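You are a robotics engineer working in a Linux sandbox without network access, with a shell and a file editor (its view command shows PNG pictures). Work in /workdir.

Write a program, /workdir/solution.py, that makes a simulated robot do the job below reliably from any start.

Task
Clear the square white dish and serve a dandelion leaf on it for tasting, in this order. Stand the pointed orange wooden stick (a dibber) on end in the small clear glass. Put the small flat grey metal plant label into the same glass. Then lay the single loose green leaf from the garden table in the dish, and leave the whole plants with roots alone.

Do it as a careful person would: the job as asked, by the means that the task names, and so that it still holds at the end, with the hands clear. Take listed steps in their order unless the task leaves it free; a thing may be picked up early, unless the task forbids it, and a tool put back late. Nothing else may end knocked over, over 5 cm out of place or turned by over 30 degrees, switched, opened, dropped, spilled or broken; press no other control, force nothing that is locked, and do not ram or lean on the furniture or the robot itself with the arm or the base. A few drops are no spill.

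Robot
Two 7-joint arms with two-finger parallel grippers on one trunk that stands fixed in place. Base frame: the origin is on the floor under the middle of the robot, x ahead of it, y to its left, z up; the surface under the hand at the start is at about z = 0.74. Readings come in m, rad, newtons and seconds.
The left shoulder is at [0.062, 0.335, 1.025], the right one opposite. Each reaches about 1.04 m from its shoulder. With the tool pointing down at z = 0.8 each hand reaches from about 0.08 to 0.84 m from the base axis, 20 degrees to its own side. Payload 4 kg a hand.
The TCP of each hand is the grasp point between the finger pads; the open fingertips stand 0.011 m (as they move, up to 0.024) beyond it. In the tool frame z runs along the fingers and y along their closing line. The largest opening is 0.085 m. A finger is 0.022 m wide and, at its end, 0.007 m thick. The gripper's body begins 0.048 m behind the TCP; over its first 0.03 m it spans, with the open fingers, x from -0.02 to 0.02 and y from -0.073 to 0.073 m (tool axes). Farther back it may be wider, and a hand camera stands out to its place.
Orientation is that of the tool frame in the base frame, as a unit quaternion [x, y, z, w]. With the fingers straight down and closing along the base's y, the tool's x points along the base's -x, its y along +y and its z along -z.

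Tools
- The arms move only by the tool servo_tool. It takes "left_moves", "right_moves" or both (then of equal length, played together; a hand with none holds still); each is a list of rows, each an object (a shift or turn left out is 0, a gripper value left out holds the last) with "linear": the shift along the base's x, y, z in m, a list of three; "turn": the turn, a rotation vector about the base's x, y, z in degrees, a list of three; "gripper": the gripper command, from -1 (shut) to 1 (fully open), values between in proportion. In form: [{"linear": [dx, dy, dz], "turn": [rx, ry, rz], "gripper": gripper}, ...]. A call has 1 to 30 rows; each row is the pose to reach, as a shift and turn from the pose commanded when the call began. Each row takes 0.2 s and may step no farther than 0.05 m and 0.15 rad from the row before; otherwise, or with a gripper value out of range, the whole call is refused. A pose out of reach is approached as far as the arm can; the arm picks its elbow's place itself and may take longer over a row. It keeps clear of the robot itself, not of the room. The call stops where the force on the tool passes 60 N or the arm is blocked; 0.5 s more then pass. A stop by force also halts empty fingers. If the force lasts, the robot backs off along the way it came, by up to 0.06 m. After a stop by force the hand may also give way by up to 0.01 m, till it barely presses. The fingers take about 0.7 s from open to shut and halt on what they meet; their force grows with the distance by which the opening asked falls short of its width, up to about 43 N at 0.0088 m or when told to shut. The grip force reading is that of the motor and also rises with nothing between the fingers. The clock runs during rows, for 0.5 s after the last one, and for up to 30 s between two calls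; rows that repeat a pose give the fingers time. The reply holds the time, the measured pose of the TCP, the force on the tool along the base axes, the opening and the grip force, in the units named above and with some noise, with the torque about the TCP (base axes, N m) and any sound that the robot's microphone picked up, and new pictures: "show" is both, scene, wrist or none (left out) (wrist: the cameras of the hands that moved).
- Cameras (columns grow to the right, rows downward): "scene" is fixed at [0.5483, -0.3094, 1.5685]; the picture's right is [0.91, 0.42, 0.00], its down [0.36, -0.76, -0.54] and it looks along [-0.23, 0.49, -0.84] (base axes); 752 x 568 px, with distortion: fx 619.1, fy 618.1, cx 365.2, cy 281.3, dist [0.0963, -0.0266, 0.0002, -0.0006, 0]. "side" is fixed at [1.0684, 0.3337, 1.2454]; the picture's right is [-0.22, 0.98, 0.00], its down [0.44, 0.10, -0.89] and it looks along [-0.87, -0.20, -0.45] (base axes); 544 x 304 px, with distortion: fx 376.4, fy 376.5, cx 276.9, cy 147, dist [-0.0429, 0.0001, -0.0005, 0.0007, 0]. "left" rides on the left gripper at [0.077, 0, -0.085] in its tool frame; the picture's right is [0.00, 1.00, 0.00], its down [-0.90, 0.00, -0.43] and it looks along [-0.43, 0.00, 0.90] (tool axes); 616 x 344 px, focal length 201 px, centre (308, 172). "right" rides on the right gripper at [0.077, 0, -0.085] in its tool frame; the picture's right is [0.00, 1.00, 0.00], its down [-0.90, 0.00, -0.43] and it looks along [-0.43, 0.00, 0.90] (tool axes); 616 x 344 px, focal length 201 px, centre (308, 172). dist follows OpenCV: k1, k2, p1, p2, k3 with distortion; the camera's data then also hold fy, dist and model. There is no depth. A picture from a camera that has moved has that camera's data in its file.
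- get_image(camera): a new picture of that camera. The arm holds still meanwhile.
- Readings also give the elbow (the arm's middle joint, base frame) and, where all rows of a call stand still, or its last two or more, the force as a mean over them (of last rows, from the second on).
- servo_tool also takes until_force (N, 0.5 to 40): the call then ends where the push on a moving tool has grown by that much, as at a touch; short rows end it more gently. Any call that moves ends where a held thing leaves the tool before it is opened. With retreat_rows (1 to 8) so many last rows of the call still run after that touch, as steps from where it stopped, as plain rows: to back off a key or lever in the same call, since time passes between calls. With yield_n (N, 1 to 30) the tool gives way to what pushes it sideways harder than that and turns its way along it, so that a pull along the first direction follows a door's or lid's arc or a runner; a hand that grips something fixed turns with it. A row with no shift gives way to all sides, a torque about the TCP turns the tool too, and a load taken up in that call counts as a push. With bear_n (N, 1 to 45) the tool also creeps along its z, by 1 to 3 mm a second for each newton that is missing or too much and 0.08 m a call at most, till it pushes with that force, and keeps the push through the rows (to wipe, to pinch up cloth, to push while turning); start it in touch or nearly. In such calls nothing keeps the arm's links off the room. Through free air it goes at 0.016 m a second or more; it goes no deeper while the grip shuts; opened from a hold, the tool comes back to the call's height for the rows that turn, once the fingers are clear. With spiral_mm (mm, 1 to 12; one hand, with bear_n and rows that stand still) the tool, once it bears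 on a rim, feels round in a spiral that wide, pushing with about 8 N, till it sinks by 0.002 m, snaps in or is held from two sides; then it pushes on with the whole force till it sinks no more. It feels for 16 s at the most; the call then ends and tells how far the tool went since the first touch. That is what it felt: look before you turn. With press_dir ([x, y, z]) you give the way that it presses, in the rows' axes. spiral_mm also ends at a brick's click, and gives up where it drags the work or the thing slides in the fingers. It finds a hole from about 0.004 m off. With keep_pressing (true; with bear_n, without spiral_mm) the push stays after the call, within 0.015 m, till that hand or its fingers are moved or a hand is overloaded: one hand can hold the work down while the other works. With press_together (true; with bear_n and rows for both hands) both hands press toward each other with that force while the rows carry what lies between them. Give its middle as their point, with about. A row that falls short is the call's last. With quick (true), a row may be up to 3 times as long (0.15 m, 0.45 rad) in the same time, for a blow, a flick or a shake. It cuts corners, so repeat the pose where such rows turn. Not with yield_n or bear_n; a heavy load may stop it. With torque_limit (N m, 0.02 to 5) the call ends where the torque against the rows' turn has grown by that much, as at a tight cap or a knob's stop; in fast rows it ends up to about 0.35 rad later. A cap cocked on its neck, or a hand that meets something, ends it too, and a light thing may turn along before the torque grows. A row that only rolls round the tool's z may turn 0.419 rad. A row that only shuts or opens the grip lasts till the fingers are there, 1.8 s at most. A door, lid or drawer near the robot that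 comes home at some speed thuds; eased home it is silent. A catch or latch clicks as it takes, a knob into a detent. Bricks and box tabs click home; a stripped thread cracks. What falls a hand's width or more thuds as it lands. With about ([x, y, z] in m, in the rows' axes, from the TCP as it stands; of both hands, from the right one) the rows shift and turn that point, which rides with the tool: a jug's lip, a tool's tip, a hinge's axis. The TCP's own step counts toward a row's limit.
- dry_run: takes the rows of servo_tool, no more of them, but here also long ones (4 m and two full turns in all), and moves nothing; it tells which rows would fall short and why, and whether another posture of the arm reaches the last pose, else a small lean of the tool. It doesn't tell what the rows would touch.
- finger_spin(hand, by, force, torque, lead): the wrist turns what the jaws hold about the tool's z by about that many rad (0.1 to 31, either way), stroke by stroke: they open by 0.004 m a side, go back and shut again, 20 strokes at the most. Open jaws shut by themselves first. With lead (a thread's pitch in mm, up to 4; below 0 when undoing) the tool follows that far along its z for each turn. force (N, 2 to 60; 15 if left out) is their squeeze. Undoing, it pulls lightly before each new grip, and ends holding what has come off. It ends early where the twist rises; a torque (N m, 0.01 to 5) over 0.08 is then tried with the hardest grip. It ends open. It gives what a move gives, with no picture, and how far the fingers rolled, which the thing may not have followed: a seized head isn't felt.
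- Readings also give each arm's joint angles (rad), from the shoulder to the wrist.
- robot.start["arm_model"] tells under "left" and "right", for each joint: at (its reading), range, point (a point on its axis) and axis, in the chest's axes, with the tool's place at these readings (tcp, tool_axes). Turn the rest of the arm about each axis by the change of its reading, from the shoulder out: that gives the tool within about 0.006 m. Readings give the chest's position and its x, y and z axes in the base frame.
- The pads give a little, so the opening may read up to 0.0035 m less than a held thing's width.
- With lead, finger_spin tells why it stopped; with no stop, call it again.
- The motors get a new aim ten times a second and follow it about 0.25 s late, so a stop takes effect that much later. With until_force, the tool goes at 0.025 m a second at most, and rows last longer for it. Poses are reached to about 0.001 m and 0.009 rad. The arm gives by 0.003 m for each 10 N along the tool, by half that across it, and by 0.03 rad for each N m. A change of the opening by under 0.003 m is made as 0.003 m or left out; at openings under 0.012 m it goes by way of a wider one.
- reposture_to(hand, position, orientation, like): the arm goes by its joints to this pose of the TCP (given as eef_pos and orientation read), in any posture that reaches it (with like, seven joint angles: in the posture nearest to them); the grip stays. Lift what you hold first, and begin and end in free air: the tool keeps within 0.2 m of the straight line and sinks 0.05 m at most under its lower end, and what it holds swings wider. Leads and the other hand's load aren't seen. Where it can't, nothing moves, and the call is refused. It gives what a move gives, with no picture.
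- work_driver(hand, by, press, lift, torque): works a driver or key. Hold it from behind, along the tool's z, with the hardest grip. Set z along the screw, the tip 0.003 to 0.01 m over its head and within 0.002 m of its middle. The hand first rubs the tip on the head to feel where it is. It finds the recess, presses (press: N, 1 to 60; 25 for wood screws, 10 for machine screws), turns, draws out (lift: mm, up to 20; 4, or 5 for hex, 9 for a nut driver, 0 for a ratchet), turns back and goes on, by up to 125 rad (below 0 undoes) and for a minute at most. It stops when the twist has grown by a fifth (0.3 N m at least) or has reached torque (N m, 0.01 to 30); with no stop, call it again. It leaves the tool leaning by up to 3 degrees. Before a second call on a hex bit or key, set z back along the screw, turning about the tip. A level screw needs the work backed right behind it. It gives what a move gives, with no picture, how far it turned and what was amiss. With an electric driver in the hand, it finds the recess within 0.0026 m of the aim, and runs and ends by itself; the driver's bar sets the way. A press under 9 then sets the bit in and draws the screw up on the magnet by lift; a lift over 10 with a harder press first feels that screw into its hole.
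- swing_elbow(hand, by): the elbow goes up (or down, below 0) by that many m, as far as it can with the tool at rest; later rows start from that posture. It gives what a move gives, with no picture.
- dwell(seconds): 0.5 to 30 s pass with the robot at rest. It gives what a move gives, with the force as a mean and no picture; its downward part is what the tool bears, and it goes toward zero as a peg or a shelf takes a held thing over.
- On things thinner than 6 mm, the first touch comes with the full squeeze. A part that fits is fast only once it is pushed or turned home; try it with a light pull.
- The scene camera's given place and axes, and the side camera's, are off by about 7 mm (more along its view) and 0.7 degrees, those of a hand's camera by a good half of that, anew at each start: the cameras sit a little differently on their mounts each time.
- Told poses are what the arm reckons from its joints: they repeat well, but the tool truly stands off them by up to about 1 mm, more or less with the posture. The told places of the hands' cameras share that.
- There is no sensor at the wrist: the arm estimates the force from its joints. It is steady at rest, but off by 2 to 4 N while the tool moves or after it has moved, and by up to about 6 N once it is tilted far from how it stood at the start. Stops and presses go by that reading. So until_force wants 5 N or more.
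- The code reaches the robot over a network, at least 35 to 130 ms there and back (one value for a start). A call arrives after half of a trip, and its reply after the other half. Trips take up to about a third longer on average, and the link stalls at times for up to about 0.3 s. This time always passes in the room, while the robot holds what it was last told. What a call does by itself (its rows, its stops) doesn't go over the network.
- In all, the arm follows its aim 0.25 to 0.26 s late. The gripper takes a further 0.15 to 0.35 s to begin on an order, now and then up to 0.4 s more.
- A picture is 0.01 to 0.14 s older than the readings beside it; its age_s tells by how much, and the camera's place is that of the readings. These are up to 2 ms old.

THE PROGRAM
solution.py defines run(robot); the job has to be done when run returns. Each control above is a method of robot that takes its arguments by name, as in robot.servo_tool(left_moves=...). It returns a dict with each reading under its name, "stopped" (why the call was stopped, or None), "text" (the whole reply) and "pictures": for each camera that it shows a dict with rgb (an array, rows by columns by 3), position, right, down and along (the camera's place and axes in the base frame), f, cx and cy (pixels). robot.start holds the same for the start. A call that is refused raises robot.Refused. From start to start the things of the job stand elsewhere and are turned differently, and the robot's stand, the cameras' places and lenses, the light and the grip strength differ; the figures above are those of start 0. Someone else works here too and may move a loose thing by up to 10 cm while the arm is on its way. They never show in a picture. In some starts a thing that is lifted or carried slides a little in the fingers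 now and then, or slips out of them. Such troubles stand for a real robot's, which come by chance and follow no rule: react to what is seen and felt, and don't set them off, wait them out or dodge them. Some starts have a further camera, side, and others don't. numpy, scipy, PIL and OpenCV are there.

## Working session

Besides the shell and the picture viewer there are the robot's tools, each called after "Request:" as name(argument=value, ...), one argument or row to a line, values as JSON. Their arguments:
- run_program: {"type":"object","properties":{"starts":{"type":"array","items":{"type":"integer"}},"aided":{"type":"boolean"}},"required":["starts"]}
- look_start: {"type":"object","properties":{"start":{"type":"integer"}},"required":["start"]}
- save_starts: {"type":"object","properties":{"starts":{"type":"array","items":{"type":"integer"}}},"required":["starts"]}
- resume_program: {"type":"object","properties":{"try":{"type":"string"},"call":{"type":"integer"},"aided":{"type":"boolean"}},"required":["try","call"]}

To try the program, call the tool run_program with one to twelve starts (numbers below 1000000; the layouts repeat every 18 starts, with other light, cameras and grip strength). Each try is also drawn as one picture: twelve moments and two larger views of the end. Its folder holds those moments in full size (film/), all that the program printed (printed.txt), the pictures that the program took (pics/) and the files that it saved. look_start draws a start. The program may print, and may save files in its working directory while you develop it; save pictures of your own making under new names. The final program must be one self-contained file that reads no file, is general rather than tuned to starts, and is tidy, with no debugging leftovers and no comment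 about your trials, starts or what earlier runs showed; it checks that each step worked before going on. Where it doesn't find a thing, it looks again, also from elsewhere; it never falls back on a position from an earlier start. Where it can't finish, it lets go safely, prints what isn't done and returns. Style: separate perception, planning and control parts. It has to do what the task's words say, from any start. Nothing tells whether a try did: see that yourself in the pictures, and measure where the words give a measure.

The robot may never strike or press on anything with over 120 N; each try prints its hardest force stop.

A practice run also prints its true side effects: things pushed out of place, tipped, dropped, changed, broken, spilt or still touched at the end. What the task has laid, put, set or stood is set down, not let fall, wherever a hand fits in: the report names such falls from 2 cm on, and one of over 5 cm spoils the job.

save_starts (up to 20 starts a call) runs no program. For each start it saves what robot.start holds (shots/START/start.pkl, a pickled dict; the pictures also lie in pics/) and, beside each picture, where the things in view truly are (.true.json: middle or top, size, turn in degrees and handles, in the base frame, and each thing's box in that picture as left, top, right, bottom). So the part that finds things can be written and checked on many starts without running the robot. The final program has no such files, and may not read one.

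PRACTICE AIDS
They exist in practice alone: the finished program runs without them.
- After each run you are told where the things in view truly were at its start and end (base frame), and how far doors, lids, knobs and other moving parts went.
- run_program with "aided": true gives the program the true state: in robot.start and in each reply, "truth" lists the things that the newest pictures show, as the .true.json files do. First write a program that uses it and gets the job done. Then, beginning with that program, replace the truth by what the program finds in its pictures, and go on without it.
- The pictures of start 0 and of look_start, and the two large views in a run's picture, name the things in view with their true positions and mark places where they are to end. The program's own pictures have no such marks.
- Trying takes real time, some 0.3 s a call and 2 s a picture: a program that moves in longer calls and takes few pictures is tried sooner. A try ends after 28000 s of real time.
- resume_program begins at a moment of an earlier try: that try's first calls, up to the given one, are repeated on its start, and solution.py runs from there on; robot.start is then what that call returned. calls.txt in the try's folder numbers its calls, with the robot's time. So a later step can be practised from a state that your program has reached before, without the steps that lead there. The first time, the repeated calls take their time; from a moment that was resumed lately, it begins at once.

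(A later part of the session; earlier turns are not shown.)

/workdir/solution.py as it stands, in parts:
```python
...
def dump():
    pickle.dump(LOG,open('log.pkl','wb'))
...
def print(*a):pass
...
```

View /workdir/v/a.png

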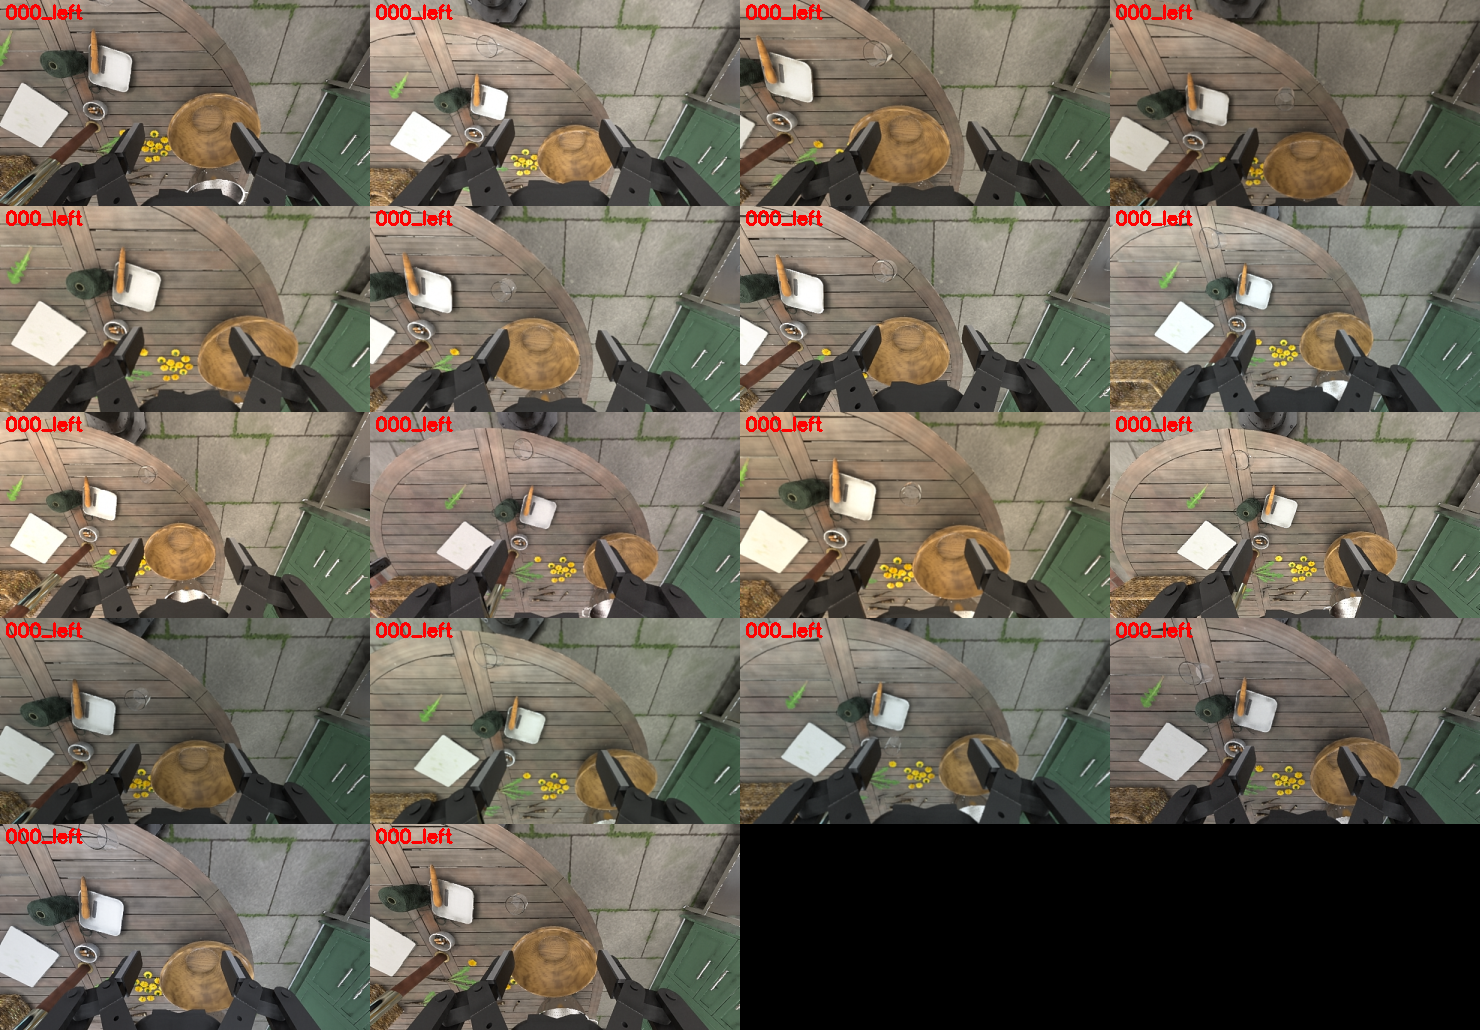

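```bash
mkdir -p /workdir/src && cd /workdir && cat > src/a_geom.py <<'E'
"""Clear the dish (dibber, then label, into the glass) and serve the loose leaf on it.

The left hand does the job and its camera does the looking.  Parts: geometry, perception,
planning, control, and the job itself.  Lengths are in metres, angles in degrees.
"""
import itertools
import math
from dataclasses import dataclass

import cv2
import numpy as np
from scipy import ndimage, optimize
from scipy.spatial.transform import Rotation

# ======================================================================================
# Geometry
# ======================================================================================

UP = np.array([0.0, 0.0, 1.0])


def unit(v):
    v = np.asarray(v, float)
    return v / np.maximum(np.linalg.norm(v, axis=-1, keepdims=True), 1e-12)


def direction(yaw, elevation=0.0):
    a, e = math.radians(yaw), math.radians(elevation)
    return np.array([math.cos(a) * math.cos(e), math.sin(a) * math.cos(e), math.sin(e)])


def yaw_of(v):
    return math.degrees(math.atan2(v[1], v[0]))


def elevation_of(v):
    return math.degrees(math.atan2(v[2], math.hypot(v[0], v[1])))


def wrap(angle, period=360.0):
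    return (angle + period / 2) % period - period / 2


def turn(axis, angle):
    return Rotation.from_rotvec(unit(axis) * math.radians(angle)).as_matrix()


def turn_onto(a, b):
    """The smallest rotation that takes direction a to direction b."""
    return Rotation.align_vectors([b], [a])[0].as_matrix()


def at_height(p, z):
    return np.array([p[0], p[1], z], float)


def flat_distance(a, b):
    return math.hypot(a[0] - b[0], a[1] - b[1])


def tool(heading, tilt=0.0):
    """Tool axes with the camera looking toward `heading`; `tilt` points the fingers that way."""
    return turn(UP, heading) @ turn([0, 1, 0], 180.0 - tilt)


@dataclass
class Pose:
    pos: np.ndarray
    rot: np.ndarray

    def to_base(self, points):
        return np.asarray(points) @ self.rot.T + self.pos

    def to_tool(self, points):
        return (np.asarray(points) - self.pos) @ self.rot

    def shifted(self, shift):
        return Pose(self.pos + shift, self.rot)

    def backed(self, distance):
        return self.shifted(-distance * self.rot[:, 2])

    def heading(self, near=180.0):
        """The tool's twist about the vertical, counted in the turn that lies nearest to `near`."""
        q = Rotation.from_matrix(self.rot @ tool(0).T).as_quat()
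        return near + wrap(2 * math.degrees(math.atan2(q[2], q[3])) - near)


def placing(rot, tool_point, target):
    """The pose with axes `rot` that puts a point given in the tool frame at `target`."""
    return Pose(np.asarray(target, float) - rot @ np.asarray(tool_point, float), rot)


def interpolate(poses, heading, step, turn_step):
    """Poses along a path, at most a step apart, without the first.

    `heading` is that of the first pose as the wrist is wound; larger turns go by way of the
    heading 180, which is the middle of the wrist's range.
    """
    out = []
    for a, b in zip(poses, poses[1:]):
        goal = b.heading(near=heading)
        if abs(goal - heading) > 10 and abs(goal - 180) > 180:
            goal = b.heading()
        leans = [Rotation.from_matrix(tool(h).T @ p.rot).as_rotvec() for h, p in ((heading, a), (goal, b))]
        sweep = abs(goal - heading) + math.degrees(np.linalg.norm(leans[1] - leans[0]))
        count = max(1, math.ceil(np.linalg.norm(b.pos - a.pos) / step), math.ceil(sweep / turn_step))
        for t in np.arange(1, count + 1) / count:
            lean = Rotation.from_rotvec(leans[0] + t * (leans[1] - leans[0])).as_matrix()
            out.append(Pose(a.pos + t * (b.pos - a.pos), tool(heading + t * (goal - heading)) @ lean))
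        heading = goal
    return out

E
cat > src/d_control.py <<'E'

# ======================================================================================
# Control
# ======================================================================================

FULL_OPENING = 0.085


class Hand:
    """One arm: moves it along poses and keeps its newest readings."""

    def __init__(self, robot, side):
        self.robot, self.side = robot, side
        self.read(robot.start)

    def read(self, reply):
        self.reply = reply
        self.pose = Pose(np.array(reply[self.side + "_eef_pos"], float),
                         Rotation.from_quat(reply[self.side + "_orientation"]).as_matrix())
        self.width = reply[self.side + "_width"]
        self.squeeze = reply[self.side + "_grip_force"]
        self.heading = self.pose.heading(near=180 - math.degrees(reply[self.side + "_joint angles"][6]))

    def rows(self, poses):
        return [{"linear": (p.pos - self.pose.pos).tolist(),
                 "turn": Rotation.from_matrix(p.rot @ self.pose.rot.T).as_rotvec(degrees=True).tolist()}
                for p in poses]

    def servo(self, rows, **options):
        self.read(self.robot.servo_tool(**{self.side + "_moves": rows}, **options))
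        return self.reply["stopped"]

    def reaches(self, path):
        rows = self.rows(interpolate([self.pose] + path, self.heading, 0.5, 45))
        return "fall short" not in self.robot.dry_run(**{self.side + "_moves": rows})["text"]

    def move(self, path, step=0.04, turn_step=7.5, width=None, **options):
        """Follow the path; returns why the hand was stopped, or None."""
        poses = interpolate([self.pose] + path, self.heading, step, turn_step)
        poses.append(poses[-1])
        for first in range(0, len(poses), 22):
            rows = self.rows(poses[first:first + 22])
            if width is not None:
                rows[0]["gripper"] = 2 * width / FULL_OPENING - 1
            stopped = self.servo(rows, **options)
            if stopped:
                return stopped
        return None
E
cat > src/survey1.py <<'E'

import pickle
def truth(r,name,top=False):
    for t in r.get('truth',[]):
        if t['name']==name and ('top' in t)==top: return t
SURVEY=[(70,0,(0.40,-0.10,0.98)),(135,-15,(0.44,-0.06,0.95)),(180,10,(0.48,0.10,1.00)),(225,-15,(0.48,0.28,0.95)),(290,0,(0.40,0.40,0.98))]
def run(robot):
    LOG=[robot.start];known={}
    def note(r):
        for t in r['truth']:
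            if 'top' not in t: known[t['name']]=t
    note(robot.start)
    L=Hand(robot,'left');R=Hand(robot,'right')
    sh=np.array([0.06,-0.335,0])
    goal=np.array([0.27,-0.58,1.08])
    sw=yaw_of(goal-sh)-yaw_of(R.pose.pos-sh)
    r=robot.servo_tool(right_moves=R.rows([Pose(R.pose.pos+(goal-R.pose.pos)*t,turn(UP,sw*t)@R.pose.rot) for t in np.arange(1,21)/20]))
    print('park',r['right_eef_pos'],r['right_joint angles'],r['stopped'])
    def look(p,tag,width=None):
        ok=L.reaches([p])
        if not ok: print(tag,'unreachable');return
        s=L.move([p],width=width)
        a=L.pose.pos
        L.servo([{}],show='wrist');L.reply['tag']=tag;LOG.append(L.reply);note(L.reply)
        print(tag,L.reply['time'],ok,s,np.round((a-p.pos)*1000,1),np.round((L.pose.pos-p.pos)*1000,1),round(L.heading,1),L.reply['left_joint angles'],L.reply['pictures']['left']['age_s'])
    for h,t,p in (SURVEY if L.heading<180 else SURVEY[::-1]):
        look(Pose(np.array(p),tool(h,t)),'survey')
    g=np.array(known['small glass']['centre'])
    look(placing(tool(180,-10),[0.077,0,-0.085],at_height(g+0.03*direction(0),0.99)),'glass')
    d=known['wooden dibber'];c=np.array(d['centre'])
    look(placing(tool(d['yaw'],-15),[0.077,0,-0.085],at_height(c-0.02*direction(d['yaw']),0.97)),'dibber')
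    look(placing(tool(d['yaw']+50,10),[0.077,0,-0.085],at_height(c-0.08*direction(d['yaw']+50),0.96)),'dibber')
    c=np.array(known['dandelion leaf']['centre'])
    look(placing(tool(128,-10),[0.077,0,-0.085],at_height(c-0.03*direction(128),0.97)),'leaf')
    pickle.dump(LOG,open('log.pkl','wb'))
E
cat src/a_geom.py src/d_control.py src/survey1.py > solution.py; python -c "import solution"
```

```text
(no output)
```

Request:
run_program(
  starts=[18,25,27],
  aided=true,
)

```text
start 18: the program ran to its end; ended at 39 s after 28 calls; force stops 0; side effects: none; picture: runs/014_start18/film.png
truly, at the start (base frame, m): wooden dibber middle [0.48, 0.162, 0.76], turned 161.0 degrees; small glass top [0.343, 0.22, 0.749], turned -33.0 degrees; zinc plant label middle [0.515, 0.171, 0.747], turned -22.0 degrees; dandelion leaf middle [0.47, -0.121, 0.741], its own corners [[0.418, -0.068, 0.741], [0.481, -0.165, 0.743], [0.514, -0.154, 0.743], [0.423, -0.064, 0.741]], 100% lying open; dish top [0.528, 0.191, 0.746], turned 71.0 degrees; wooden salad bowl middle [0.715, 0.51, 0.795], turned 90.0 degrees; twine spool middle [0.506, 0.086, 0.778], turned 90.0 degrees; square dish middle [0.527, 0.191, 0.749], turned 71.0 degrees; small glass middle [0.343, 0.22, 0.769], turned -33.0 degrees; twine end middle [0.552, 0.082, 0.752]; dandelion flower middle [0.788, 0.298, 0.748], turned 124.0 degrees; short twine middle [0.591, 0.027, 0.741]; dandelion flower middle [0.816, 0.338, 0.748], turned 113.0 degrees; twine coil middle [0.592, 0.114, 0.742]; cigarette stub middle [0.672, 0.119, 0.753], turned -178.0 degrees; cigarette stub middle [0.667, 0.108, 0.753], turned 174.0 degrees
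truly, at the end (base frame, m): wooden dibber middle [0.48, 0.162, 0.76], turned 161.0 degrees; small glass top [0.343, 0.22, 0.749], turned -33.0 degrees; zinc plant label middle [0.515, 0.171, 0.747], turned -22.0 degrees; dandelion leaf middle [0.47, -0.121, 0.741], its own corners [[0.418, -0.068, 0.741], [0.481, -0.165, 0.743], [0.514, -0.154, 0.743], [0.423, -0.064, 0.741]], 100% lying open; dish top [0.528, 0.191, 0.746], turned 71.0 degrees; twine spool middle [0.506, 0.086, 0.778], turned 90.0 degrees; short twine middle [0.591, 0.027, 0.741]; twine end middle [0.552, 0.082, 0.752]; twine coil middle [0.592, 0.114, 0.742]; chopping board middle [0.714, -0.161, 0.744], turned -48.0 degrees; cigarette stub middle [0.661, 0.096, 0.76], turned 98.0 degrees; cigarette stub middle [0.668, 0.086, 0.753], turned 170.0 degrees; cigarette stub middle [0.675, 0.098, 0.76], turned 78.0 degrees; cigarette stub middle [0.674, 0.097, 0.753], turned -174.0 degrees; ashtray middle [0.67, 0.102, 0.753], turned 90.0 degrees; cigarette stub middle [0.667, 0.108, 0.753], turned 174.0 degrees
park [0.27, -0.58, 1.0798] [-0.195, 0.028, 0.707, 1.728, -0.016, 1.391, 2.438] None
survey 8.3 True None [ 0.6 -0.3  0.2] [ 0.7 -0.2  0. ] 290.0 [0.311, 0.18, 0.611, 1.916, -0.119, 1.077, -1.573] 0.033
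survey 12.2 True None [-0.3 -0.5  0.1] [-0.4 -0.1  0.2] 225.1 [0.546, 0.295, 0.333, 1.892, 0.175, 0.845, -1.127] 0.044
survey 15.8 True None [-0.7 -0.1 -0.5] [-0.6  0.4 -0.3] 180.0 [0.457, 0.548, 0.019, 1.276, -0.089, 1.47, -0.422] 0.045
survey 19.4 True None [ 0.  -0.6  0.6] [ 0.1 -0.5  0.4] 135.2 [0.688, 0.476, -0.171, 1.602, 0.131, 0.813, -0.124] 0.036
survey 23.2 True None [ 0.5  0.3 -0.5] [ 0.7  0.5 -0.3] 70.0 [0.667, 0.665, -0.457, 1.19, 0.286, 1.349, 0.819] 0.014
glass 28.2 True None [-0.4 -0.5  0.2] [-0.4 -0.5  0.1] 179.8 [0.469, 0.073, -0.031, 2.398, 0.166, 0.518, -0.635] 0.016
dibber 30.6 True None [ 0.5 -0.   0. ] [0.2 0.1 0.2] 161.2 [0.302, 0.37, -0.117, 2.128, 0.164, 0.387, -0.222] 0.04
dibber 34.1 True None [ 0.2 -0.  -0.7] [-0.  -0.  -0.5] 210.9 [0.351, 0.565, 0.066, 1.637, -0.185, 1.065, -0.733] 0.041
leaf 38.5 True None [ 0.  -0.4  0.5] [ 0.  -0.2  0.4] 128.1 [0.674, 0.698, -0.251, 1.471, 0.211, 0.826, -0.08] 0.033

start 25: the program ran to its end; ended at 39 s after 28 calls; force stops 0; side effects: none; picture: runs/014_start25/film.png
truly, at the start (base frame, m): wooden dibber middle [0.43, 0.162, 0.76], turned 161.0 degrees; small glass top [0.3, 0.101, 0.749], turned 30.0 degrees; zinc plant label middle [0.465, 0.171, 0.747], turned -22.0 degrees; dandelion leaf middle [0.42, -0.121, 0.741], its own corners [[0.368, -0.068, 0.741], [0.431, -0.165, 0.743], [0.464, -0.154, 0.743], [0.373, -0.064, 0.741]], 100% lying open; dish top [0.478, 0.191, 0.746], turned 71.0 degrees; twine spool middle [0.456, 0.086, 0.778], turned 90.0 degrees; short twine middle [0.541, 0.027, 0.741]; twine end middle [0.502, 0.082, 0.752]; small glass middle [0.3, 0.101, 0.769], turned 30.0 degrees; wooden salad bowl middle [0.665, 0.51, 0.795], turned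 90.0 degrees; cigarette stub middle [0.611, 0.096, 0.76], turned 98.0 degrees; twine coil middle [0.542, 0.114, 0.742]; cigarette stub middle [0.618, 0.086, 0.753], turned 170.0 degrees; cigarette stub middle [0.625, 0.098, 0.76], turned 78.0 degrees; chopping board middle [0.664, -0.161, 0.744], turned -48.0 degrees; cigarette stub middle [0.624, 0.097, 0.753], turned -174.0 degrees
truly, at the end (base frame, m): wooden dibber middle [0.43, 0.162, 0.76], turned 161.0 degrees; small glass top [0.3, 0.101, 0.749], turned 30.0 degrees; zinc plant label middle [0.465, 0.171, 0.747], turned -22.0 degrees; dandelion leaf middle [0.42, -0.121, 0.741], its own corners [[0.368, -0.068, 0.741], [0.431, -0.165, 0.743], [0.464, -0.154, 0.743], [0.373, -0.064, 0.741]], 100% lying open; dish top [0.478, 0.191, 0.746], turned 71.0 degrees; twine spool middle [0.456, 0.086, 0.778], turned 90.0 degrees; short twine middle [0.541, 0.027, 0.741]; twine end middle [0.502, 0.082, 0.752]; small glass middle [0.3, 0.101, 0.769], turned 30.0 degrees; twine coil middle [0.542, 0.114, 0.742]; chopping board middle [0.664, -0.161, 0.744], turned -48.0 degrees; cigarette stub middle [0.611, 0.096, 0.76], turned 98.0 degrees; cigarette stub middle [0.618, 0.086, 0.753], turned 170.0 degrees; cigarette stub middle [0.625, 0.098, 0.76], turned 78.0 degrees; cigarette stub middle [0.624, 0.097, 0.753], turned -174.0 degrees; ashtray middle [0.62, 0.102, 0.753], turned 90.0 degrees
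park [0.2696, -0.5802, 1.0802] [-0.476, 0.031, 0.421, 1.721, -0.016, 1.391, 2.588] None
survey 8.4 True None [-0.1  0.2  0.2] [ 0.1 -0.1  0. ] 290.0 [0.49, 0.204, 0.833, 1.92, -0.169, 1.091, -1.508] 0.016
survey 12.2 True None [ 0.  -0.4  0.5] [-0.2 -0.1  0.4] 225.2 [0.695, 0.309, 0.534, 1.895, 0.079, 0.836, -1.03] 0.031
survey 15.8 True None [-0.3  0.2 -0.2] [-0.2  0.5 -0.4] 179.9 [0.578, 0.553, 0.229, 1.276, -0.187, 1.487, -0.34] 0.012
survey 19.5 True None [ 0.  -0.8  0. ] [ 0.1 -0.3  0.4] 135.2 [0.81, 0.464, 0.016, 1.611, -0.003, 0.803, -0.014] 0.017
survey 23.3 True None [ 0.  -0.8 -0.8] [-0.1 -0.6 -0.5] 69.9 [0.768, 0.634, -0.248, 1.203, 0.148, 1.319, 0.916] 0.012
glass 28.1 True None [0.5 0.1 0.9] [ 0.6 -0.   0.7] 179.7 [1.119, 0.175, 0.178, 2.271, 0.188, 0.604, -1.089] 0.04
dibber 30.7 True None [ 0.   0.5 -0.7] [-0.3  0.4 -0.5] 161.3 [0.504, 0.288, 0.054, 2.269, 0.056, 0.325, -0.178] 0.013
dibber 34.4 True None [ 0.8 -0.3 -0.4] [ 0.6 -0.3 -0.5] 210.6 [0.483, 0.48, 0.201, 1.805, -0.264, 1.0, -0.677] 0.027
leaf 38.8 True None [-1.   0.3  0.7] [-1.   0.2  0.7] 128.4 [0.803, 0.621, -0.143, 1.604, 0.122, 0.752, -0.094] 0.044

start 27: the program ran to its end; ended at 39 s after 28 calls; force stops 0; side effects: none; picture: runs/014_start27/film.png
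truly, at the start (base frame, m): wooden dibber middle [0.48, 0.113, 0.76], turned 161.0 degrees; small glass top [0.312, 0.121, 0.749], turned -59.0 degrees; zinc plant label middle [0.514, 0.121, 0.747], turned -22.0 degrees; dandelion leaf middle [0.47, -0.171, 0.741], its own corners [[0.418, -0.118, 0.741], [0.481, -0.215, 0.743], [0.514, -0.204, 0.743], [0.423, -0.114, 0.741]], 100% lying open; dish top [0.527, 0.141, 0.746], turned 71.0 degrees; twine spool middle [0.506, 0.036, 0.778], turned 90.0 degrees; short twine middle [0.591, -0.023, 0.741]; twine end middle [0.552, 0.032, 0.752]; chopping board middle [0.714, -0.21, 0.744], turned -48.0 degrees; cigarette stub middle [0.661, 0.046, 0.76], turned 98.0 degrees; cigarette stub middle [0.668, 0.036, 0.753], turned 170.0 degrees; twine coil middle [0.592, 0.064, 0.742]; cigarette stub middle [0.675, 0.048, 0.76], turned 78.0 degrees; cigarette stub middle [0.674, 0.047, 0.753], turned -174.0 degrees; cigarette stub middle [0.667, 0.058, 0.753], turned 174.0 degrees; ashtray middle [0.67, 0.052, 0.753], turned 90.0 degrees
truly, at the end (base frame, m): wooden dibber middle [0.48, 0.113, 0.76], turned 161.0 degrees; small glass top [0.312, 0.121, 0.749], turned -59.0 degrees; zinc plant label middle [0.514, 0.121, 0.747], turned -22.0 degrees; dandelion leaf middle [0.47, -0.171, 0.741], its own corners [[0.418, -0.118, 0.741], [0.481, -0.215, 0.743], [0.514, -0.204, 0.743], [0.423, -0.114, 0.741]], 100% lying open; dish top [0.527, 0.141, 0.746], turned 71.0 degrees; twine spool middle [0.506, 0.036, 0.778], turned 90.0 degrees; short twine middle [0.591, -0.023, 0.741]; twine end middle [0.552, 0.032, 0.752]; twine coil middle [0.592, 0.064, 0.742]; chopping board middle [0.714, -0.21, 0.744], turned -48.0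 degrees; cigarette stub middle [0.661, 0.046, 0.76], turned 98.0 degrees; cigarette stub middle [0.668, 0.036, 0.753], turned 170.0 degrees; cigarette stub middle [0.675, 0.048, 0.76], turned 78.0 degrees; cigarette stub middle [0.674, 0.047, 0.753], turned -174.0 degrees; ashtray middle [0.67, 0.052, 0.753], turned 90.0 degrees; small glass middle [0.312, 0.121, 0.769], turned -59.0 degrees
park [0.2698, -0.5802, 1.08] [-1.012, 0.044, -0.143, 1.705, 0.007, 1.393, 2.754] None
survey 8.4 True None [ 0.   0.  -0.2] [ 0.  -0.1  0.2] 69.9 [0.569, 0.707, -0.663, 1.19, 0.417, 1.374, 0.731] 0.025
survey 12.2 True None [-0.2  0.3  0.5] [0.  0.3 0.4] 134.9 [0.536, 0.504, -0.4, 1.593, 0.284, 0.836, -0.243] 0.043
survey 15.7 True None [-0.3 -0.5 -0.4] [-0.4 -0.7 -0.4] 179.9 [0.332, 0.569, -0.211, 1.258, 0.028, 1.477, -0.522] 0.039
survey 19.3 True None [0.4 0.4 0.2] [0.3 0.3 0.1] 225.3 [0.354, 0.29, 0.093, 1.888, 0.269, 0.853, -1.223] 0.034
survey 23.3 True None [ 0.1 -0.2 -0.4] [ 0.1 -0.1 -0.3] 290.0 [0.094, 0.169, 0.351, 1.908, -0.065, 1.077, -1.635] 0.039
glass 28.1 True None [-0.  -0.2  0.2] [0.3 0.1 0.4] 180.1 [0.684, 0.169, -0.234, 2.288, 0.318, 0.599, -1.169] 0.021
dibber 30.6 True None [ 0.1 -0.2 -0.6] [-0.2 -0.1 -0.5] 161.1 [0.33, 0.422, -0.253, 2.051, 0.372, 0.456, -0.534] 0.036
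dibber 34.2 True None [0.1 0.1 0.3] [-0.1 -0.   0.3] 210.6 [0.283, 0.609, -0.188, 1.571, -0.042, 1.065, -0.955] 0.041
leaf 38.6 True None [-0.3 -0.6 -0.1] [-0.2 -0.3 -0. ] 128.2 [0.642, 0.806, -0.457, 1.316, 0.419, 0.932, -0.265] 0.047
```

```bash
cd /workdir; sed -i "s/^        print(tag,L.reply.*$//; s/^    print('park'.*$//" src/survey1.py; cat src/a_geom.py src/d_control.py src/survey1.py > solution.py; python -c "import solution"
```

```text
(no output)
```

Request:
run_program(
  starts=[20,21,22,28,31,32,33,34],
  aided=true,
)

```text
start 20: the program ran to its end; ended at 40 s after 28 calls; force stops 0; side effects: none; picture: runs/015_start20/film.png
truly, at the start (base frame, m): wooden dibber middle [0.48, 0.113, 0.76], turned 161.0 degrees; small glass top [0.461, 0.417, 0.749], turned 66.0 degrees; zinc plant label middle [0.514, 0.121, 0.747], turned -22.0 degrees; dandelion leaf middle [0.47, -0.171, 0.741], its own corners [[0.418, -0.118, 0.741], [0.481, -0.215, 0.743], [0.514, -0.204, 0.743], [0.423, -0.114, 0.741]], 100% lying open; dish top [0.527, 0.141, 0.746], turned 71.0 degrees; twine spool middle [0.506, 0.036, 0.778], turned 90.0 degrees; twine end middle [0.552, 0.032, 0.752]; small glass middle [0.461, 0.417, 0.769], turned 66.0 degrees; square dish middle [0.527, 0.141, 0.749], turned 71.0 degrees; short twine middle [0.591, -0.023, 0.741]; twine coil middle [0.592, 0.064, 0.742]; wooden salad bowl middle [0.715, 0.46, 0.795], turned 90.0 degrees; cigarette stub middle [0.661, 0.046, 0.76], turned 98.0 degrees; cigarette stub middle [0.668, 0.036, 0.753], turned 170.0 degrees; cigarette stub middle [0.675, 0.048, 0.76], turned 78.0 degrees; cigarette stub middle [0.667, 0.058, 0.753], turned 174.0 degrees
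truly, at the end (base frame, m): wooden dibber middle [0.48, 0.113, 0.76], turned 161.0 degrees; small glass top [0.461, 0.417, 0.749], turned 66.0 degrees; zinc plant label middle [0.514, 0.121, 0.747], turned -22.0 degrees; dandelion leaf middle [0.47, -0.171, 0.741], its own corners [[0.418, -0.118, 0.741], [0.481, -0.215, 0.743], [0.514, -0.204, 0.743], [0.423, -0.114, 0.741]], 100% lying open; dish top [0.527, 0.141, 0.746], turned 71.0 degrees; twine spool middle [0.506, 0.036, 0.778], turned 90.0 degrees; short twine middle [0.591, -0.023, 0.741]; twine end middle [0.552, 0.032, 0.752]; twine coil middle [0.592, 0.064, 0.742]; chopping board middle [0.714, -0.21, 0.744], turned -48.0 degrees; cigarette stub middle [0.661, 0.046, 0.76], turned 98.0 degrees; cigarette stub middle [0.668, 0.036, 0.753], turned 170.0 degrees; cigarette stub middle [0.675, 0.048, 0.76], turned 78.0 degrees; cigarette stub middle [0.674, 0.047, 0.753], turned -174.0 degrees; ashtray middle [0.67, 0.052, 0.753], turned 90.0 degrees; cigarette stub middle [0.667, 0.058, 0.753], turned 174.0 degrees

start 21: the program ran to its end; ended at 38 s after 28 calls; force stops 0; side effects: none; picture: runs/015_start21/film.png
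truly, at the start (base frame, m): wooden dibber middle [0.53, 0.113, 0.76], turned 161.0 degrees; small glass top [0.54, 0.392, 0.749], turned -116.0 degrees; zinc plant label middle [0.564, 0.121, 0.747], turned -22.0 degrees; dandelion leaf middle [0.52, -0.171, 0.741], its own corners [[0.468, -0.118, 0.741], [0.531, -0.215, 0.743], [0.564, -0.204, 0.743], [0.473, -0.114, 0.741]], 100% lying open; dish top [0.577, 0.141, 0.746], turned 71.0 degrees; small glass middle [0.54, 0.392, 0.769], turned -116.0 degrees; twine spool middle [0.556, 0.036, 0.778], turned 90.0 degrees; wooden salad bowl middle [0.765, 0.46, 0.795], turned 90.0 degrees; twine end middle [0.602, 0.032, 0.752]; square dish middle [0.577, 0.141, 0.749], turned 71.0 degrees; short twine middle [0.641, -0.023, 0.741]; twine coil middle [0.642, 0.064, 0.742]
truly, at the end (base frame, m): wooden dibber middle [0.53, 0.113, 0.76], turned 161.0 degrees; small glass top [0.54, 0.392, 0.749], turned -116.0 degrees; zinc plant label middle [0.564, 0.121, 0.747], turned -22.0 degrees; dandelion leaf middle [0.52, -0.171, 0.741], its own corners [[0.468, -0.118, 0.741], [0.531, -0.215, 0.743], [0.564, -0.204, 0.743], [0.473, -0.114, 0.741]], 100% lying open; dish top [0.577, 0.141, 0.746], turned 71.0 degrees; twine spool middle [0.556, 0.036, 0.778], turned 90.0 degrees; short twine middle [0.641, -0.023, 0.741]; twine end middle [0.602, 0.032, 0.752]; twine coil middle [0.642, 0.064, 0.742]; chopping board middle [0.764, -0.21, 0.744], turned -48.0 degrees; cigarette stub middle [0.711, 0.047, 0.76], turned 98.0 degrees; cigarette stub middle [0.718, 0.037, 0.753], turned 170.0 degrees; cigarette stub middle [0.725, 0.049, 0.76], turned 78.0 degrees; cigarette stub middle [0.724, 0.048, 0.753], turned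 -174.0 degrees; ashtray middle [0.72, 0.053, 0.753], turned 90.0 degrees; cigarette stub middle [0.717, 0.059, 0.753], turned 174.0 degrees

start 22: the program ran to its end; ended at 40 s after 28 calls; force stops 0; side effects: none; picture: runs/015_start22/film.png
truly, at the start (base frame, m): wooden dibber middle [0.48, 0.163, 0.76], turned 161.0 degrees; small glass top [0.313, 0.055, 0.749], turned 9.0 degrees; zinc plant label middle [0.514, 0.171, 0.747], turned -22.0 degrees; dandelion leaf middle [0.47, -0.121, 0.741], its own corners [[0.418, -0.068, 0.741], [0.481, -0.165, 0.743], [0.514, -0.154, 0.743], [0.423, -0.064, 0.741]], 100% lying open; dish top [0.527, 0.191, 0.746], turned 71.0 degrees; twine spool middle [0.506, 0.086, 0.778], turned 90.0 degrees; small glass middle [0.313, 0.055, 0.769], turned 9.0 degrees; short twine middle [0.591, 0.027, 0.741]; twine end middle [0.552, 0.082, 0.752]; twine coil middle [0.592, 0.114, 0.742]; cigarette stub middle [0.661, 0.096, 0.76], turned 98.0 degrees; chopping board middle [0.714, -0.16, 0.744], turned -48.0 degrees; square dish middle [0.527, 0.191, 0.749], turned 71.0 degrees; cigarette stub middle [0.668, 0.086, 0.753], turned 170.0 degrees; cigarette stub middle [0.675, 0.098, 0.76], turned 78.0 degrees; cigarette stub middle [0.674, 0.097, 0.753], turned -174.0 degrees
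truly, at the end (base frame, m): wooden dibber middle [0.48, 0.163, 0.76], turned 161.0 degrees; small glass top [0.313, 0.055, 0.749], turned 9.0 degrees; zinc plant label middle [0.514, 0.171, 0.747], turned -22.0 degrees; dandelion leaf middle [0.47, -0.121, 0.741], its own corners [[0.418, -0.068, 0.741], [0.481, -0.165, 0.743], [0.514, -0.154, 0.743], [0.423, -0.064, 0.741]], 100% lying open; dish top [0.527, 0.191, 0.746], turned 71.0 degrees; twine spool middle [0.506, 0.086, 0.778], turned 90.0 degrees; short twine middle [0.591, 0.027, 0.741]; small glass middle [0.313, 0.055, 0.769], turned 9.0 degrees; twine end middle [0.552, 0.082, 0.752]; twine coil middle [0.592, 0.114, 0.742]; chopping board middle [0.714, -0.16, 0.744], turned -48.0 degrees; cigarette stub middle [0.661, 0.096, 0.76], turned 98.0 degrees; cigarette stub middle [0.668, 0.086, 0.753], turned 170.0 degrees; cigarette stub middle [0.675, 0.098, 0.76], turned 78.0 degrees; cigarette stub middle [0.674, 0.097, 0.753], turned -174.0 degrees; ashtray middle [0.67, 0.102, 0.753], turned 90.0 degrees

start 28: the program ran to its end; ended at 39 s after 28 calls; force stops 0; side effects: none; picture: runs/015_start28/film.png
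truly, at the start (base frame, m): wooden dibber middle [0.48, 0.113, 0.76], turned 161.0 degrees; small glass top [0.507, 0.319, 0.749], turned 28.0 degrees; zinc plant label middle [0.514, 0.121, 0.747], turned -22.0 degrees; dandelion leaf middle [0.47, -0.171, 0.741], its own corners [[0.418, -0.118, 0.741], [0.481, -0.215, 0.743], [0.514, -0.204, 0.743], [0.423, -0.114, 0.741]], 100% lying open; dish top [0.527, 0.141, 0.746], turned 71.0 degrees; small glass middle [0.507, 0.319, 0.769], turned 28.0 degrees; twine spool middle [0.506, 0.036, 0.778], turned 90.0 degrees; wooden salad bowl middle [0.715, 0.46, 0.795], turned 90.0 degrees; twine end middle [0.552, 0.032, 0.752]; short twine middle [0.591, -0.023, 0.741]; square dish middle [0.527, 0.141, 0.749], turned 71.0 degrees; twine coil middle [0.592, 0.064, 0.742]
truly, at the end (base frame, m): wooden dibber middle [0.48, 0.113, 0.76], turned 161.0 degrees; small glass top [0.507, 0.319, 0.749], turned 28.0 degrees; zinc plant label middle [0.514, 0.121, 0.747], turned -22.0 degrees; dandelion leaf middle [0.47, -0.171, 0.741], its own corners [[0.418, -0.118, 0.741], [0.481, -0.215, 0.743], [0.514, -0.204, 0.743], [0.423, -0.114, 0.741]], 100% lying open; dish top [0.527, 0.141, 0.746], turned 71.0 degrees; twine spool middle [0.506, 0.036, 0.778], turned 90.0 degrees; short twine middle [0.591, -0.023, 0.741]; twine end middle [0.552, 0.032, 0.752]; twine coil middle [0.592, 0.064, 0.742]; chopping board middle [0.714, -0.21, 0.744], turned -48.0 degrees; cigarette stub middle [0.661, 0.046, 0.76], turned 98.0 degrees; cigarette stub middle [0.668, 0.036, 0.753], turned 170.0 degrees; cigarette stub middle [0.675, 0.048, 0.76], turned 78.0 degrees; cigarette stub middle [0.674, 0.047, 0.753], turned -174.0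 degrees; ashtray middle [0.67, 0.052, 0.753], turned 90.0 degrees; cigarette stub middle [0.667, 0.058, 0.753], turned 174.0 degrees

start 31: the program ran to its end; ended at 40 s after 28 calls; force stops 0; side effects: none; picture: runs/015_start31/film.png
truly, at the start (base frame, m): wooden dibber middle [0.53, 0.162, 0.76], turned 161.0 degrees; small glass top [0.363, 0.129, 0.749], turned -83.0 degrees; zinc plant label middle [0.565, 0.171, 0.747], turned -22.0 degrees; dandelion leaf middle [0.52, -0.121, 0.741], its own corners [[0.468, -0.068, 0.741], [0.531, -0.165, 0.743], [0.564, -0.154, 0.743], [0.473, -0.064, 0.741]], 100% lying open; dish top [0.578, 0.191, 0.746], turned 71.0 degrees; square dish middle [0.577, 0.191, 0.749], turned 71.0 degrees; small glass middle [0.363, 0.129, 0.769], turned -83.0 degrees; twine spool middle [0.556, 0.086, 0.778], turned 90.0 degrees; twine end middle [0.602, 0.082, 0.752]; twine coil middle [0.642, 0.114, 0.742]; short twine middle [0.641, 0.027, 0.741]; cigarette stub middle [0.711, 0.096, 0.76], turned 98.0 degrees; cigarette stub middle [0.722, 0.119, 0.753], turned -178.0 degrees; cigarette stub middle [0.717, 0.108, 0.753], turned 174.0 degrees; cigarette stub middle [0.725, 0.098, 0.76], turned 78.0 degrees; ashtray middle [0.72, 0.102, 0.753], turned 90.0 degrees
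truly, at the end (base frame, m): wooden dibber middle [0.53, 0.162, 0.76], turned 161.0 degrees; small glass top [0.363, 0.129, 0.749], turned -83.0 degrees; zinc plant label middle [0.565, 0.171, 0.747], turned -22.0 degrees; dandelion leaf middle [0.52, -0.121, 0.741], its own corners [[0.468, -0.068, 0.741], [0.531, -0.165, 0.743], [0.564, -0.154, 0.743], [0.473, -0.064, 0.741]], 100% lying open; dish top [0.578, 0.191, 0.746], turned 71.0 degrees; twine spool middle [0.556, 0.086, 0.778], turned 90.0 degrees; short twine middle [0.641, 0.027, 0.741]; twine end middle [0.602, 0.082, 0.752]; twine coil middle [0.642, 0.114, 0.742]; small glass middle [0.363, 0.129, 0.769], turned -83.0 degrees; chopping board middle [0.764, -0.161, 0.744], turned -48.0 degrees; cigarette stub middle [0.711, 0.096, 0.76], turned 98.0 degrees; cigarette stub middle [0.718, 0.086, 0.753], turned 170.0 degrees; cigarette stub middle [0.725, 0.098, 0.76], turned 78.0 degrees; cigarette stub middle [0.724, 0.097, 0.753], turned -174.0 degrees; ashtray middle [0.72, 0.102, 0.753], turned 90.0 degrees

start 32: the program ran to its end; ended at 39 s after 28 calls; force stops 0; side effects: none; picture: runs/015_start32/film.png
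truly, at the start (base frame, m): wooden dibber middle [0.48, 0.163, 0.76], turned 161.0 degrees; small glass top [0.661, 0.196, 0.749], turned -76.0 degrees; zinc plant label middle [0.514, 0.171, 0.747], turned -22.0 degrees; dandelion leaf middle [0.47, -0.121, 0.741], its own corners [[0.418, -0.068, 0.741], [0.481, -0.165, 0.743], [0.514, -0.154, 0.743], [0.423, -0.064, 0.741]], 100% lying open; dish top [0.527, 0.191, 0.746], turned 71.0 degrees; twine spool middle [0.506, 0.086, 0.778], turned 90.0 degrees; square dish middle [0.527, 0.191, 0.749], turned 71.0 degrees; twine end middle [0.552, 0.082, 0.752]; short twine middle [0.591, 0.027, 0.741]; small glass middle [0.661, 0.196, 0.769], turned -76.0 degrees; twine coil middle [0.592, 0.114, 0.742]; cigarette stub middle [0.661, 0.096, 0.76], turned 98.0 degrees; cigarette stub middle [0.668, 0.086, 0.753], turned 170.0 degrees; chopping board middle [0.714, -0.16, 0.744], turned -48.0 degrees; cigarette stub middle [0.675, 0.098, 0.76], turned 78.0 degrees; cigarette stub middle [0.674, 0.097, 0.753], turned -174.0 degrees
truly, at the end (base frame, m): wooden dibber middle [0.48, 0.163, 0.76], turned 161.0 degrees; small glass top [0.661, 0.196, 0.749], turned -76.0 degrees; zinc plant label middle [0.514, 0.171, 0.747], turned -22.0 degrees; dandelion leaf middle [0.47, -0.121, 0.741], its own corners [[0.418, -0.068, 0.741], [0.481, -0.165, 0.743], [0.514, -0.154, 0.743], [0.423, -0.064, 0.741]], 100% lying open; dish top [0.527, 0.191, 0.746], turned 71.0 degrees; twine spool middle [0.506, 0.086, 0.778], turned 90.0 degrees; short twine middle [0.591, 0.027, 0.741]; twine end middle [0.552, 0.082, 0.752]; twine coil middle [0.592, 0.114, 0.742]; chopping board middle [0.714, -0.16, 0.744], turned -48.0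 degrees; cigarette stub middle [0.661, 0.096, 0.76], turned 98.0 degrees; cigarette stub middle [0.668, 0.086, 0.753], turned 170.0 degrees; cigarette stub middle [0.675, 0.098, 0.76], turned 78.0 degrees; cigarette stub middle [0.674, 0.097, 0.753], turned -174.0 degrees; ashtray middle [0.67, 0.102, 0.753], turned 90.0 degrees; cigarette stub middle [0.667, 0.108, 0.753], turned 174.0 degrees

start 33: the program ran to its end; ended at 38 s after 28 calls; force stops 0; side effects: none; picture: runs/015_start33/film.png
truly, at the start (base frame, m): wooden dibber middle [0.48, 0.113, 0.76], turned 161.0 degrees; small glass top [0.41, 0.011, 0.749], turned -141.0 degrees; zinc plant label middle [0.514, 0.121, 0.747], turned -22.0 degrees; dandelion leaf middle [0.47, -0.171, 0.741], its own corners [[0.418, -0.118, 0.741], [0.481, -0.215, 0.743], [0.514, -0.204, 0.743], [0.423, -0.114, 0.741]], 100% lying open; dish top [0.527, 0.141, 0.746], turned 71.0 degrees; square dish middle [0.527, 0.141, 0.749], turned 71.0 degrees; twine spool middle [0.506, 0.036, 0.778], turned 90.0 degrees; chopping board middle [0.714, -0.21, 0.744], turned -48.0 degrees; short twine middle [0.591, -0.023, 0.741]; small glass middle [0.41, 0.011, 0.769], turned -141.0 degrees; twine end middle [0.552, 0.032, 0.752]; twine coil middle [0.592, 0.064, 0.742]; wooden salad bowl middle [0.715, 0.46, 0.795], turned 90.0 degrees; cigarette stub middle [0.661, 0.046, 0.76], turned 98.0 degrees; cigarette stub middle [0.668, 0.036, 0.753], turned 170.0 degrees; cigarette stub middle [0.675, 0.048, 0.76], turned 78.0 degrees
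truly, at the end (base frame, m): wooden dibber middle [0.48, 0.113, 0.76], turned 161.0 degrees; small glass top [0.41, 0.011, 0.749], turned -141.0 degrees; zinc plant label middle [0.514, 0.121, 0.747], turned -22.0 degrees; dandelion leaf middle [0.47, -0.171, 0.741], its own corners [[0.418, -0.118, 0.741], [0.481, -0.215, 0.743], [0.514, -0.204, 0.743], [0.423, -0.114, 0.741]], 100% lying open; dish top [0.527, 0.141, 0.746], turned 71.0 degrees; small glass middle [0.41, 0.011, 0.769], turned -141.0 degrees; twine spool middle [0.506, 0.036, 0.778], turned 90.0 degrees; short twine middle [0.591, -0.023, 0.741]; twine end middle [0.552, 0.032, 0.752]; twine coil middle [0.592, 0.064, 0.742]; chopping board middle [0.714, -0.21, 0.744], turned -48.0 degrees; cigarette stub middle [0.661, 0.046, 0.76], turned 98.0 degrees; cigarette stub middle [0.668, 0.036, 0.753], turned 170.0 degrees; cigarette stub middle [0.675, 0.048, 0.76], turned 78.0 degrees; cigarette stub middle [0.674, 0.047, 0.753], turned -174.0 degrees; ashtray middle [0.67, 0.052, 0.753], turned 90.0 degrees

start 34: the program ran to its end; ended at 39 s after 28 calls; force stops 0; side effects: none; picture: runs/015_start34/film.png
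truly, at the start (base frame, m): wooden dibber middle [0.48, 0.062, 0.76], turned 161.0 degrees; small glass top [0.338, 0.158, 0.749], turned -75.0 degrees; zinc plant label middle [0.515, 0.071, 0.747], turned -22.0 degrees; dandelion leaf middle [0.47, -0.221, 0.741], its own corners [[0.418, -0.168, 0.741], [0.481, -0.265, 0.743], [0.514, -0.254, 0.743], [0.423, -0.164, 0.741]], 100% lying open; dish top [0.528, 0.091, 0.746], turned 71.0 degrees; small glass middle [0.338, 0.158, 0.769], turned -75.0 degrees; square dish middle [0.527, 0.091, 0.749], turned 71.0 degrees; wooden salad bowl middle [0.715, 0.41, 0.795], turned 90.0 degrees; twine spool middle [0.506, -0.014, 0.778], turned 90.0 degrees; twine end middle [0.552, -0.018, 0.752]; twine coil middle [0.592, 0.014, 0.742]; short twine middle [0.591, -0.073, 0.741]; cigarette stub middle [0.672, 0.019, 0.753], turned -178.0 degrees; cigarette stub middle [0.667, 0.008, 0.753], turned 174.0 degrees; cigarette stub middle [0.661, -0.004, 0.76], turned 98.0 degrees; dandelion flower middle [0.788, 0.198, 0.748], turned 124.0 degrees
truly, at the end (base frame, m): wooden dibber middle [0.48, 0.062, 0.76], turned 161.0 degrees; small glass top [0.338, 0.158, 0.749], turned -75.0 degrees; zinc plant label middle [0.515, 0.071, 0.747], turned -22.0 degrees; dandelion leaf middle [0.47, -0.221, 0.741], its own corners [[0.418, -0.168, 0.741], [0.481, -0.265, 0.743], [0.514, -0.254, 0.743], [0.423, -0.164, 0.741]], 100% lying open; dish top [0.528, 0.091, 0.746], turned 71.0 degrees; twine spool middle [0.506, -0.014, 0.778], turned 90.0 degrees; short twine middle [0.591, -0.073, 0.741]; twine end middle [0.552, -0.018, 0.752]; twine coil middle [0.592, 0.014, 0.742]; chopping board middle [0.714, -0.261, 0.744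], turned -48.0 degrees; cigarette stub middle [0.661, -0.004, 0.76], turned 98.0 degrees; cigarette stub middle [0.668, -0.014, 0.753], turned 170.0 degrees; cigarette stub middle [0.675, -0.002, 0.76], turned 78.0 degrees; cigarette stub middle [0.674, -0.003, 0.753], turned -174.0 degrees; ashtray middle [0.67, 0.002, 0.753], turned 90.0 degrees; cigarette stub middle [0.667, 0.008, 0.753], turned 174.0 degrees
```

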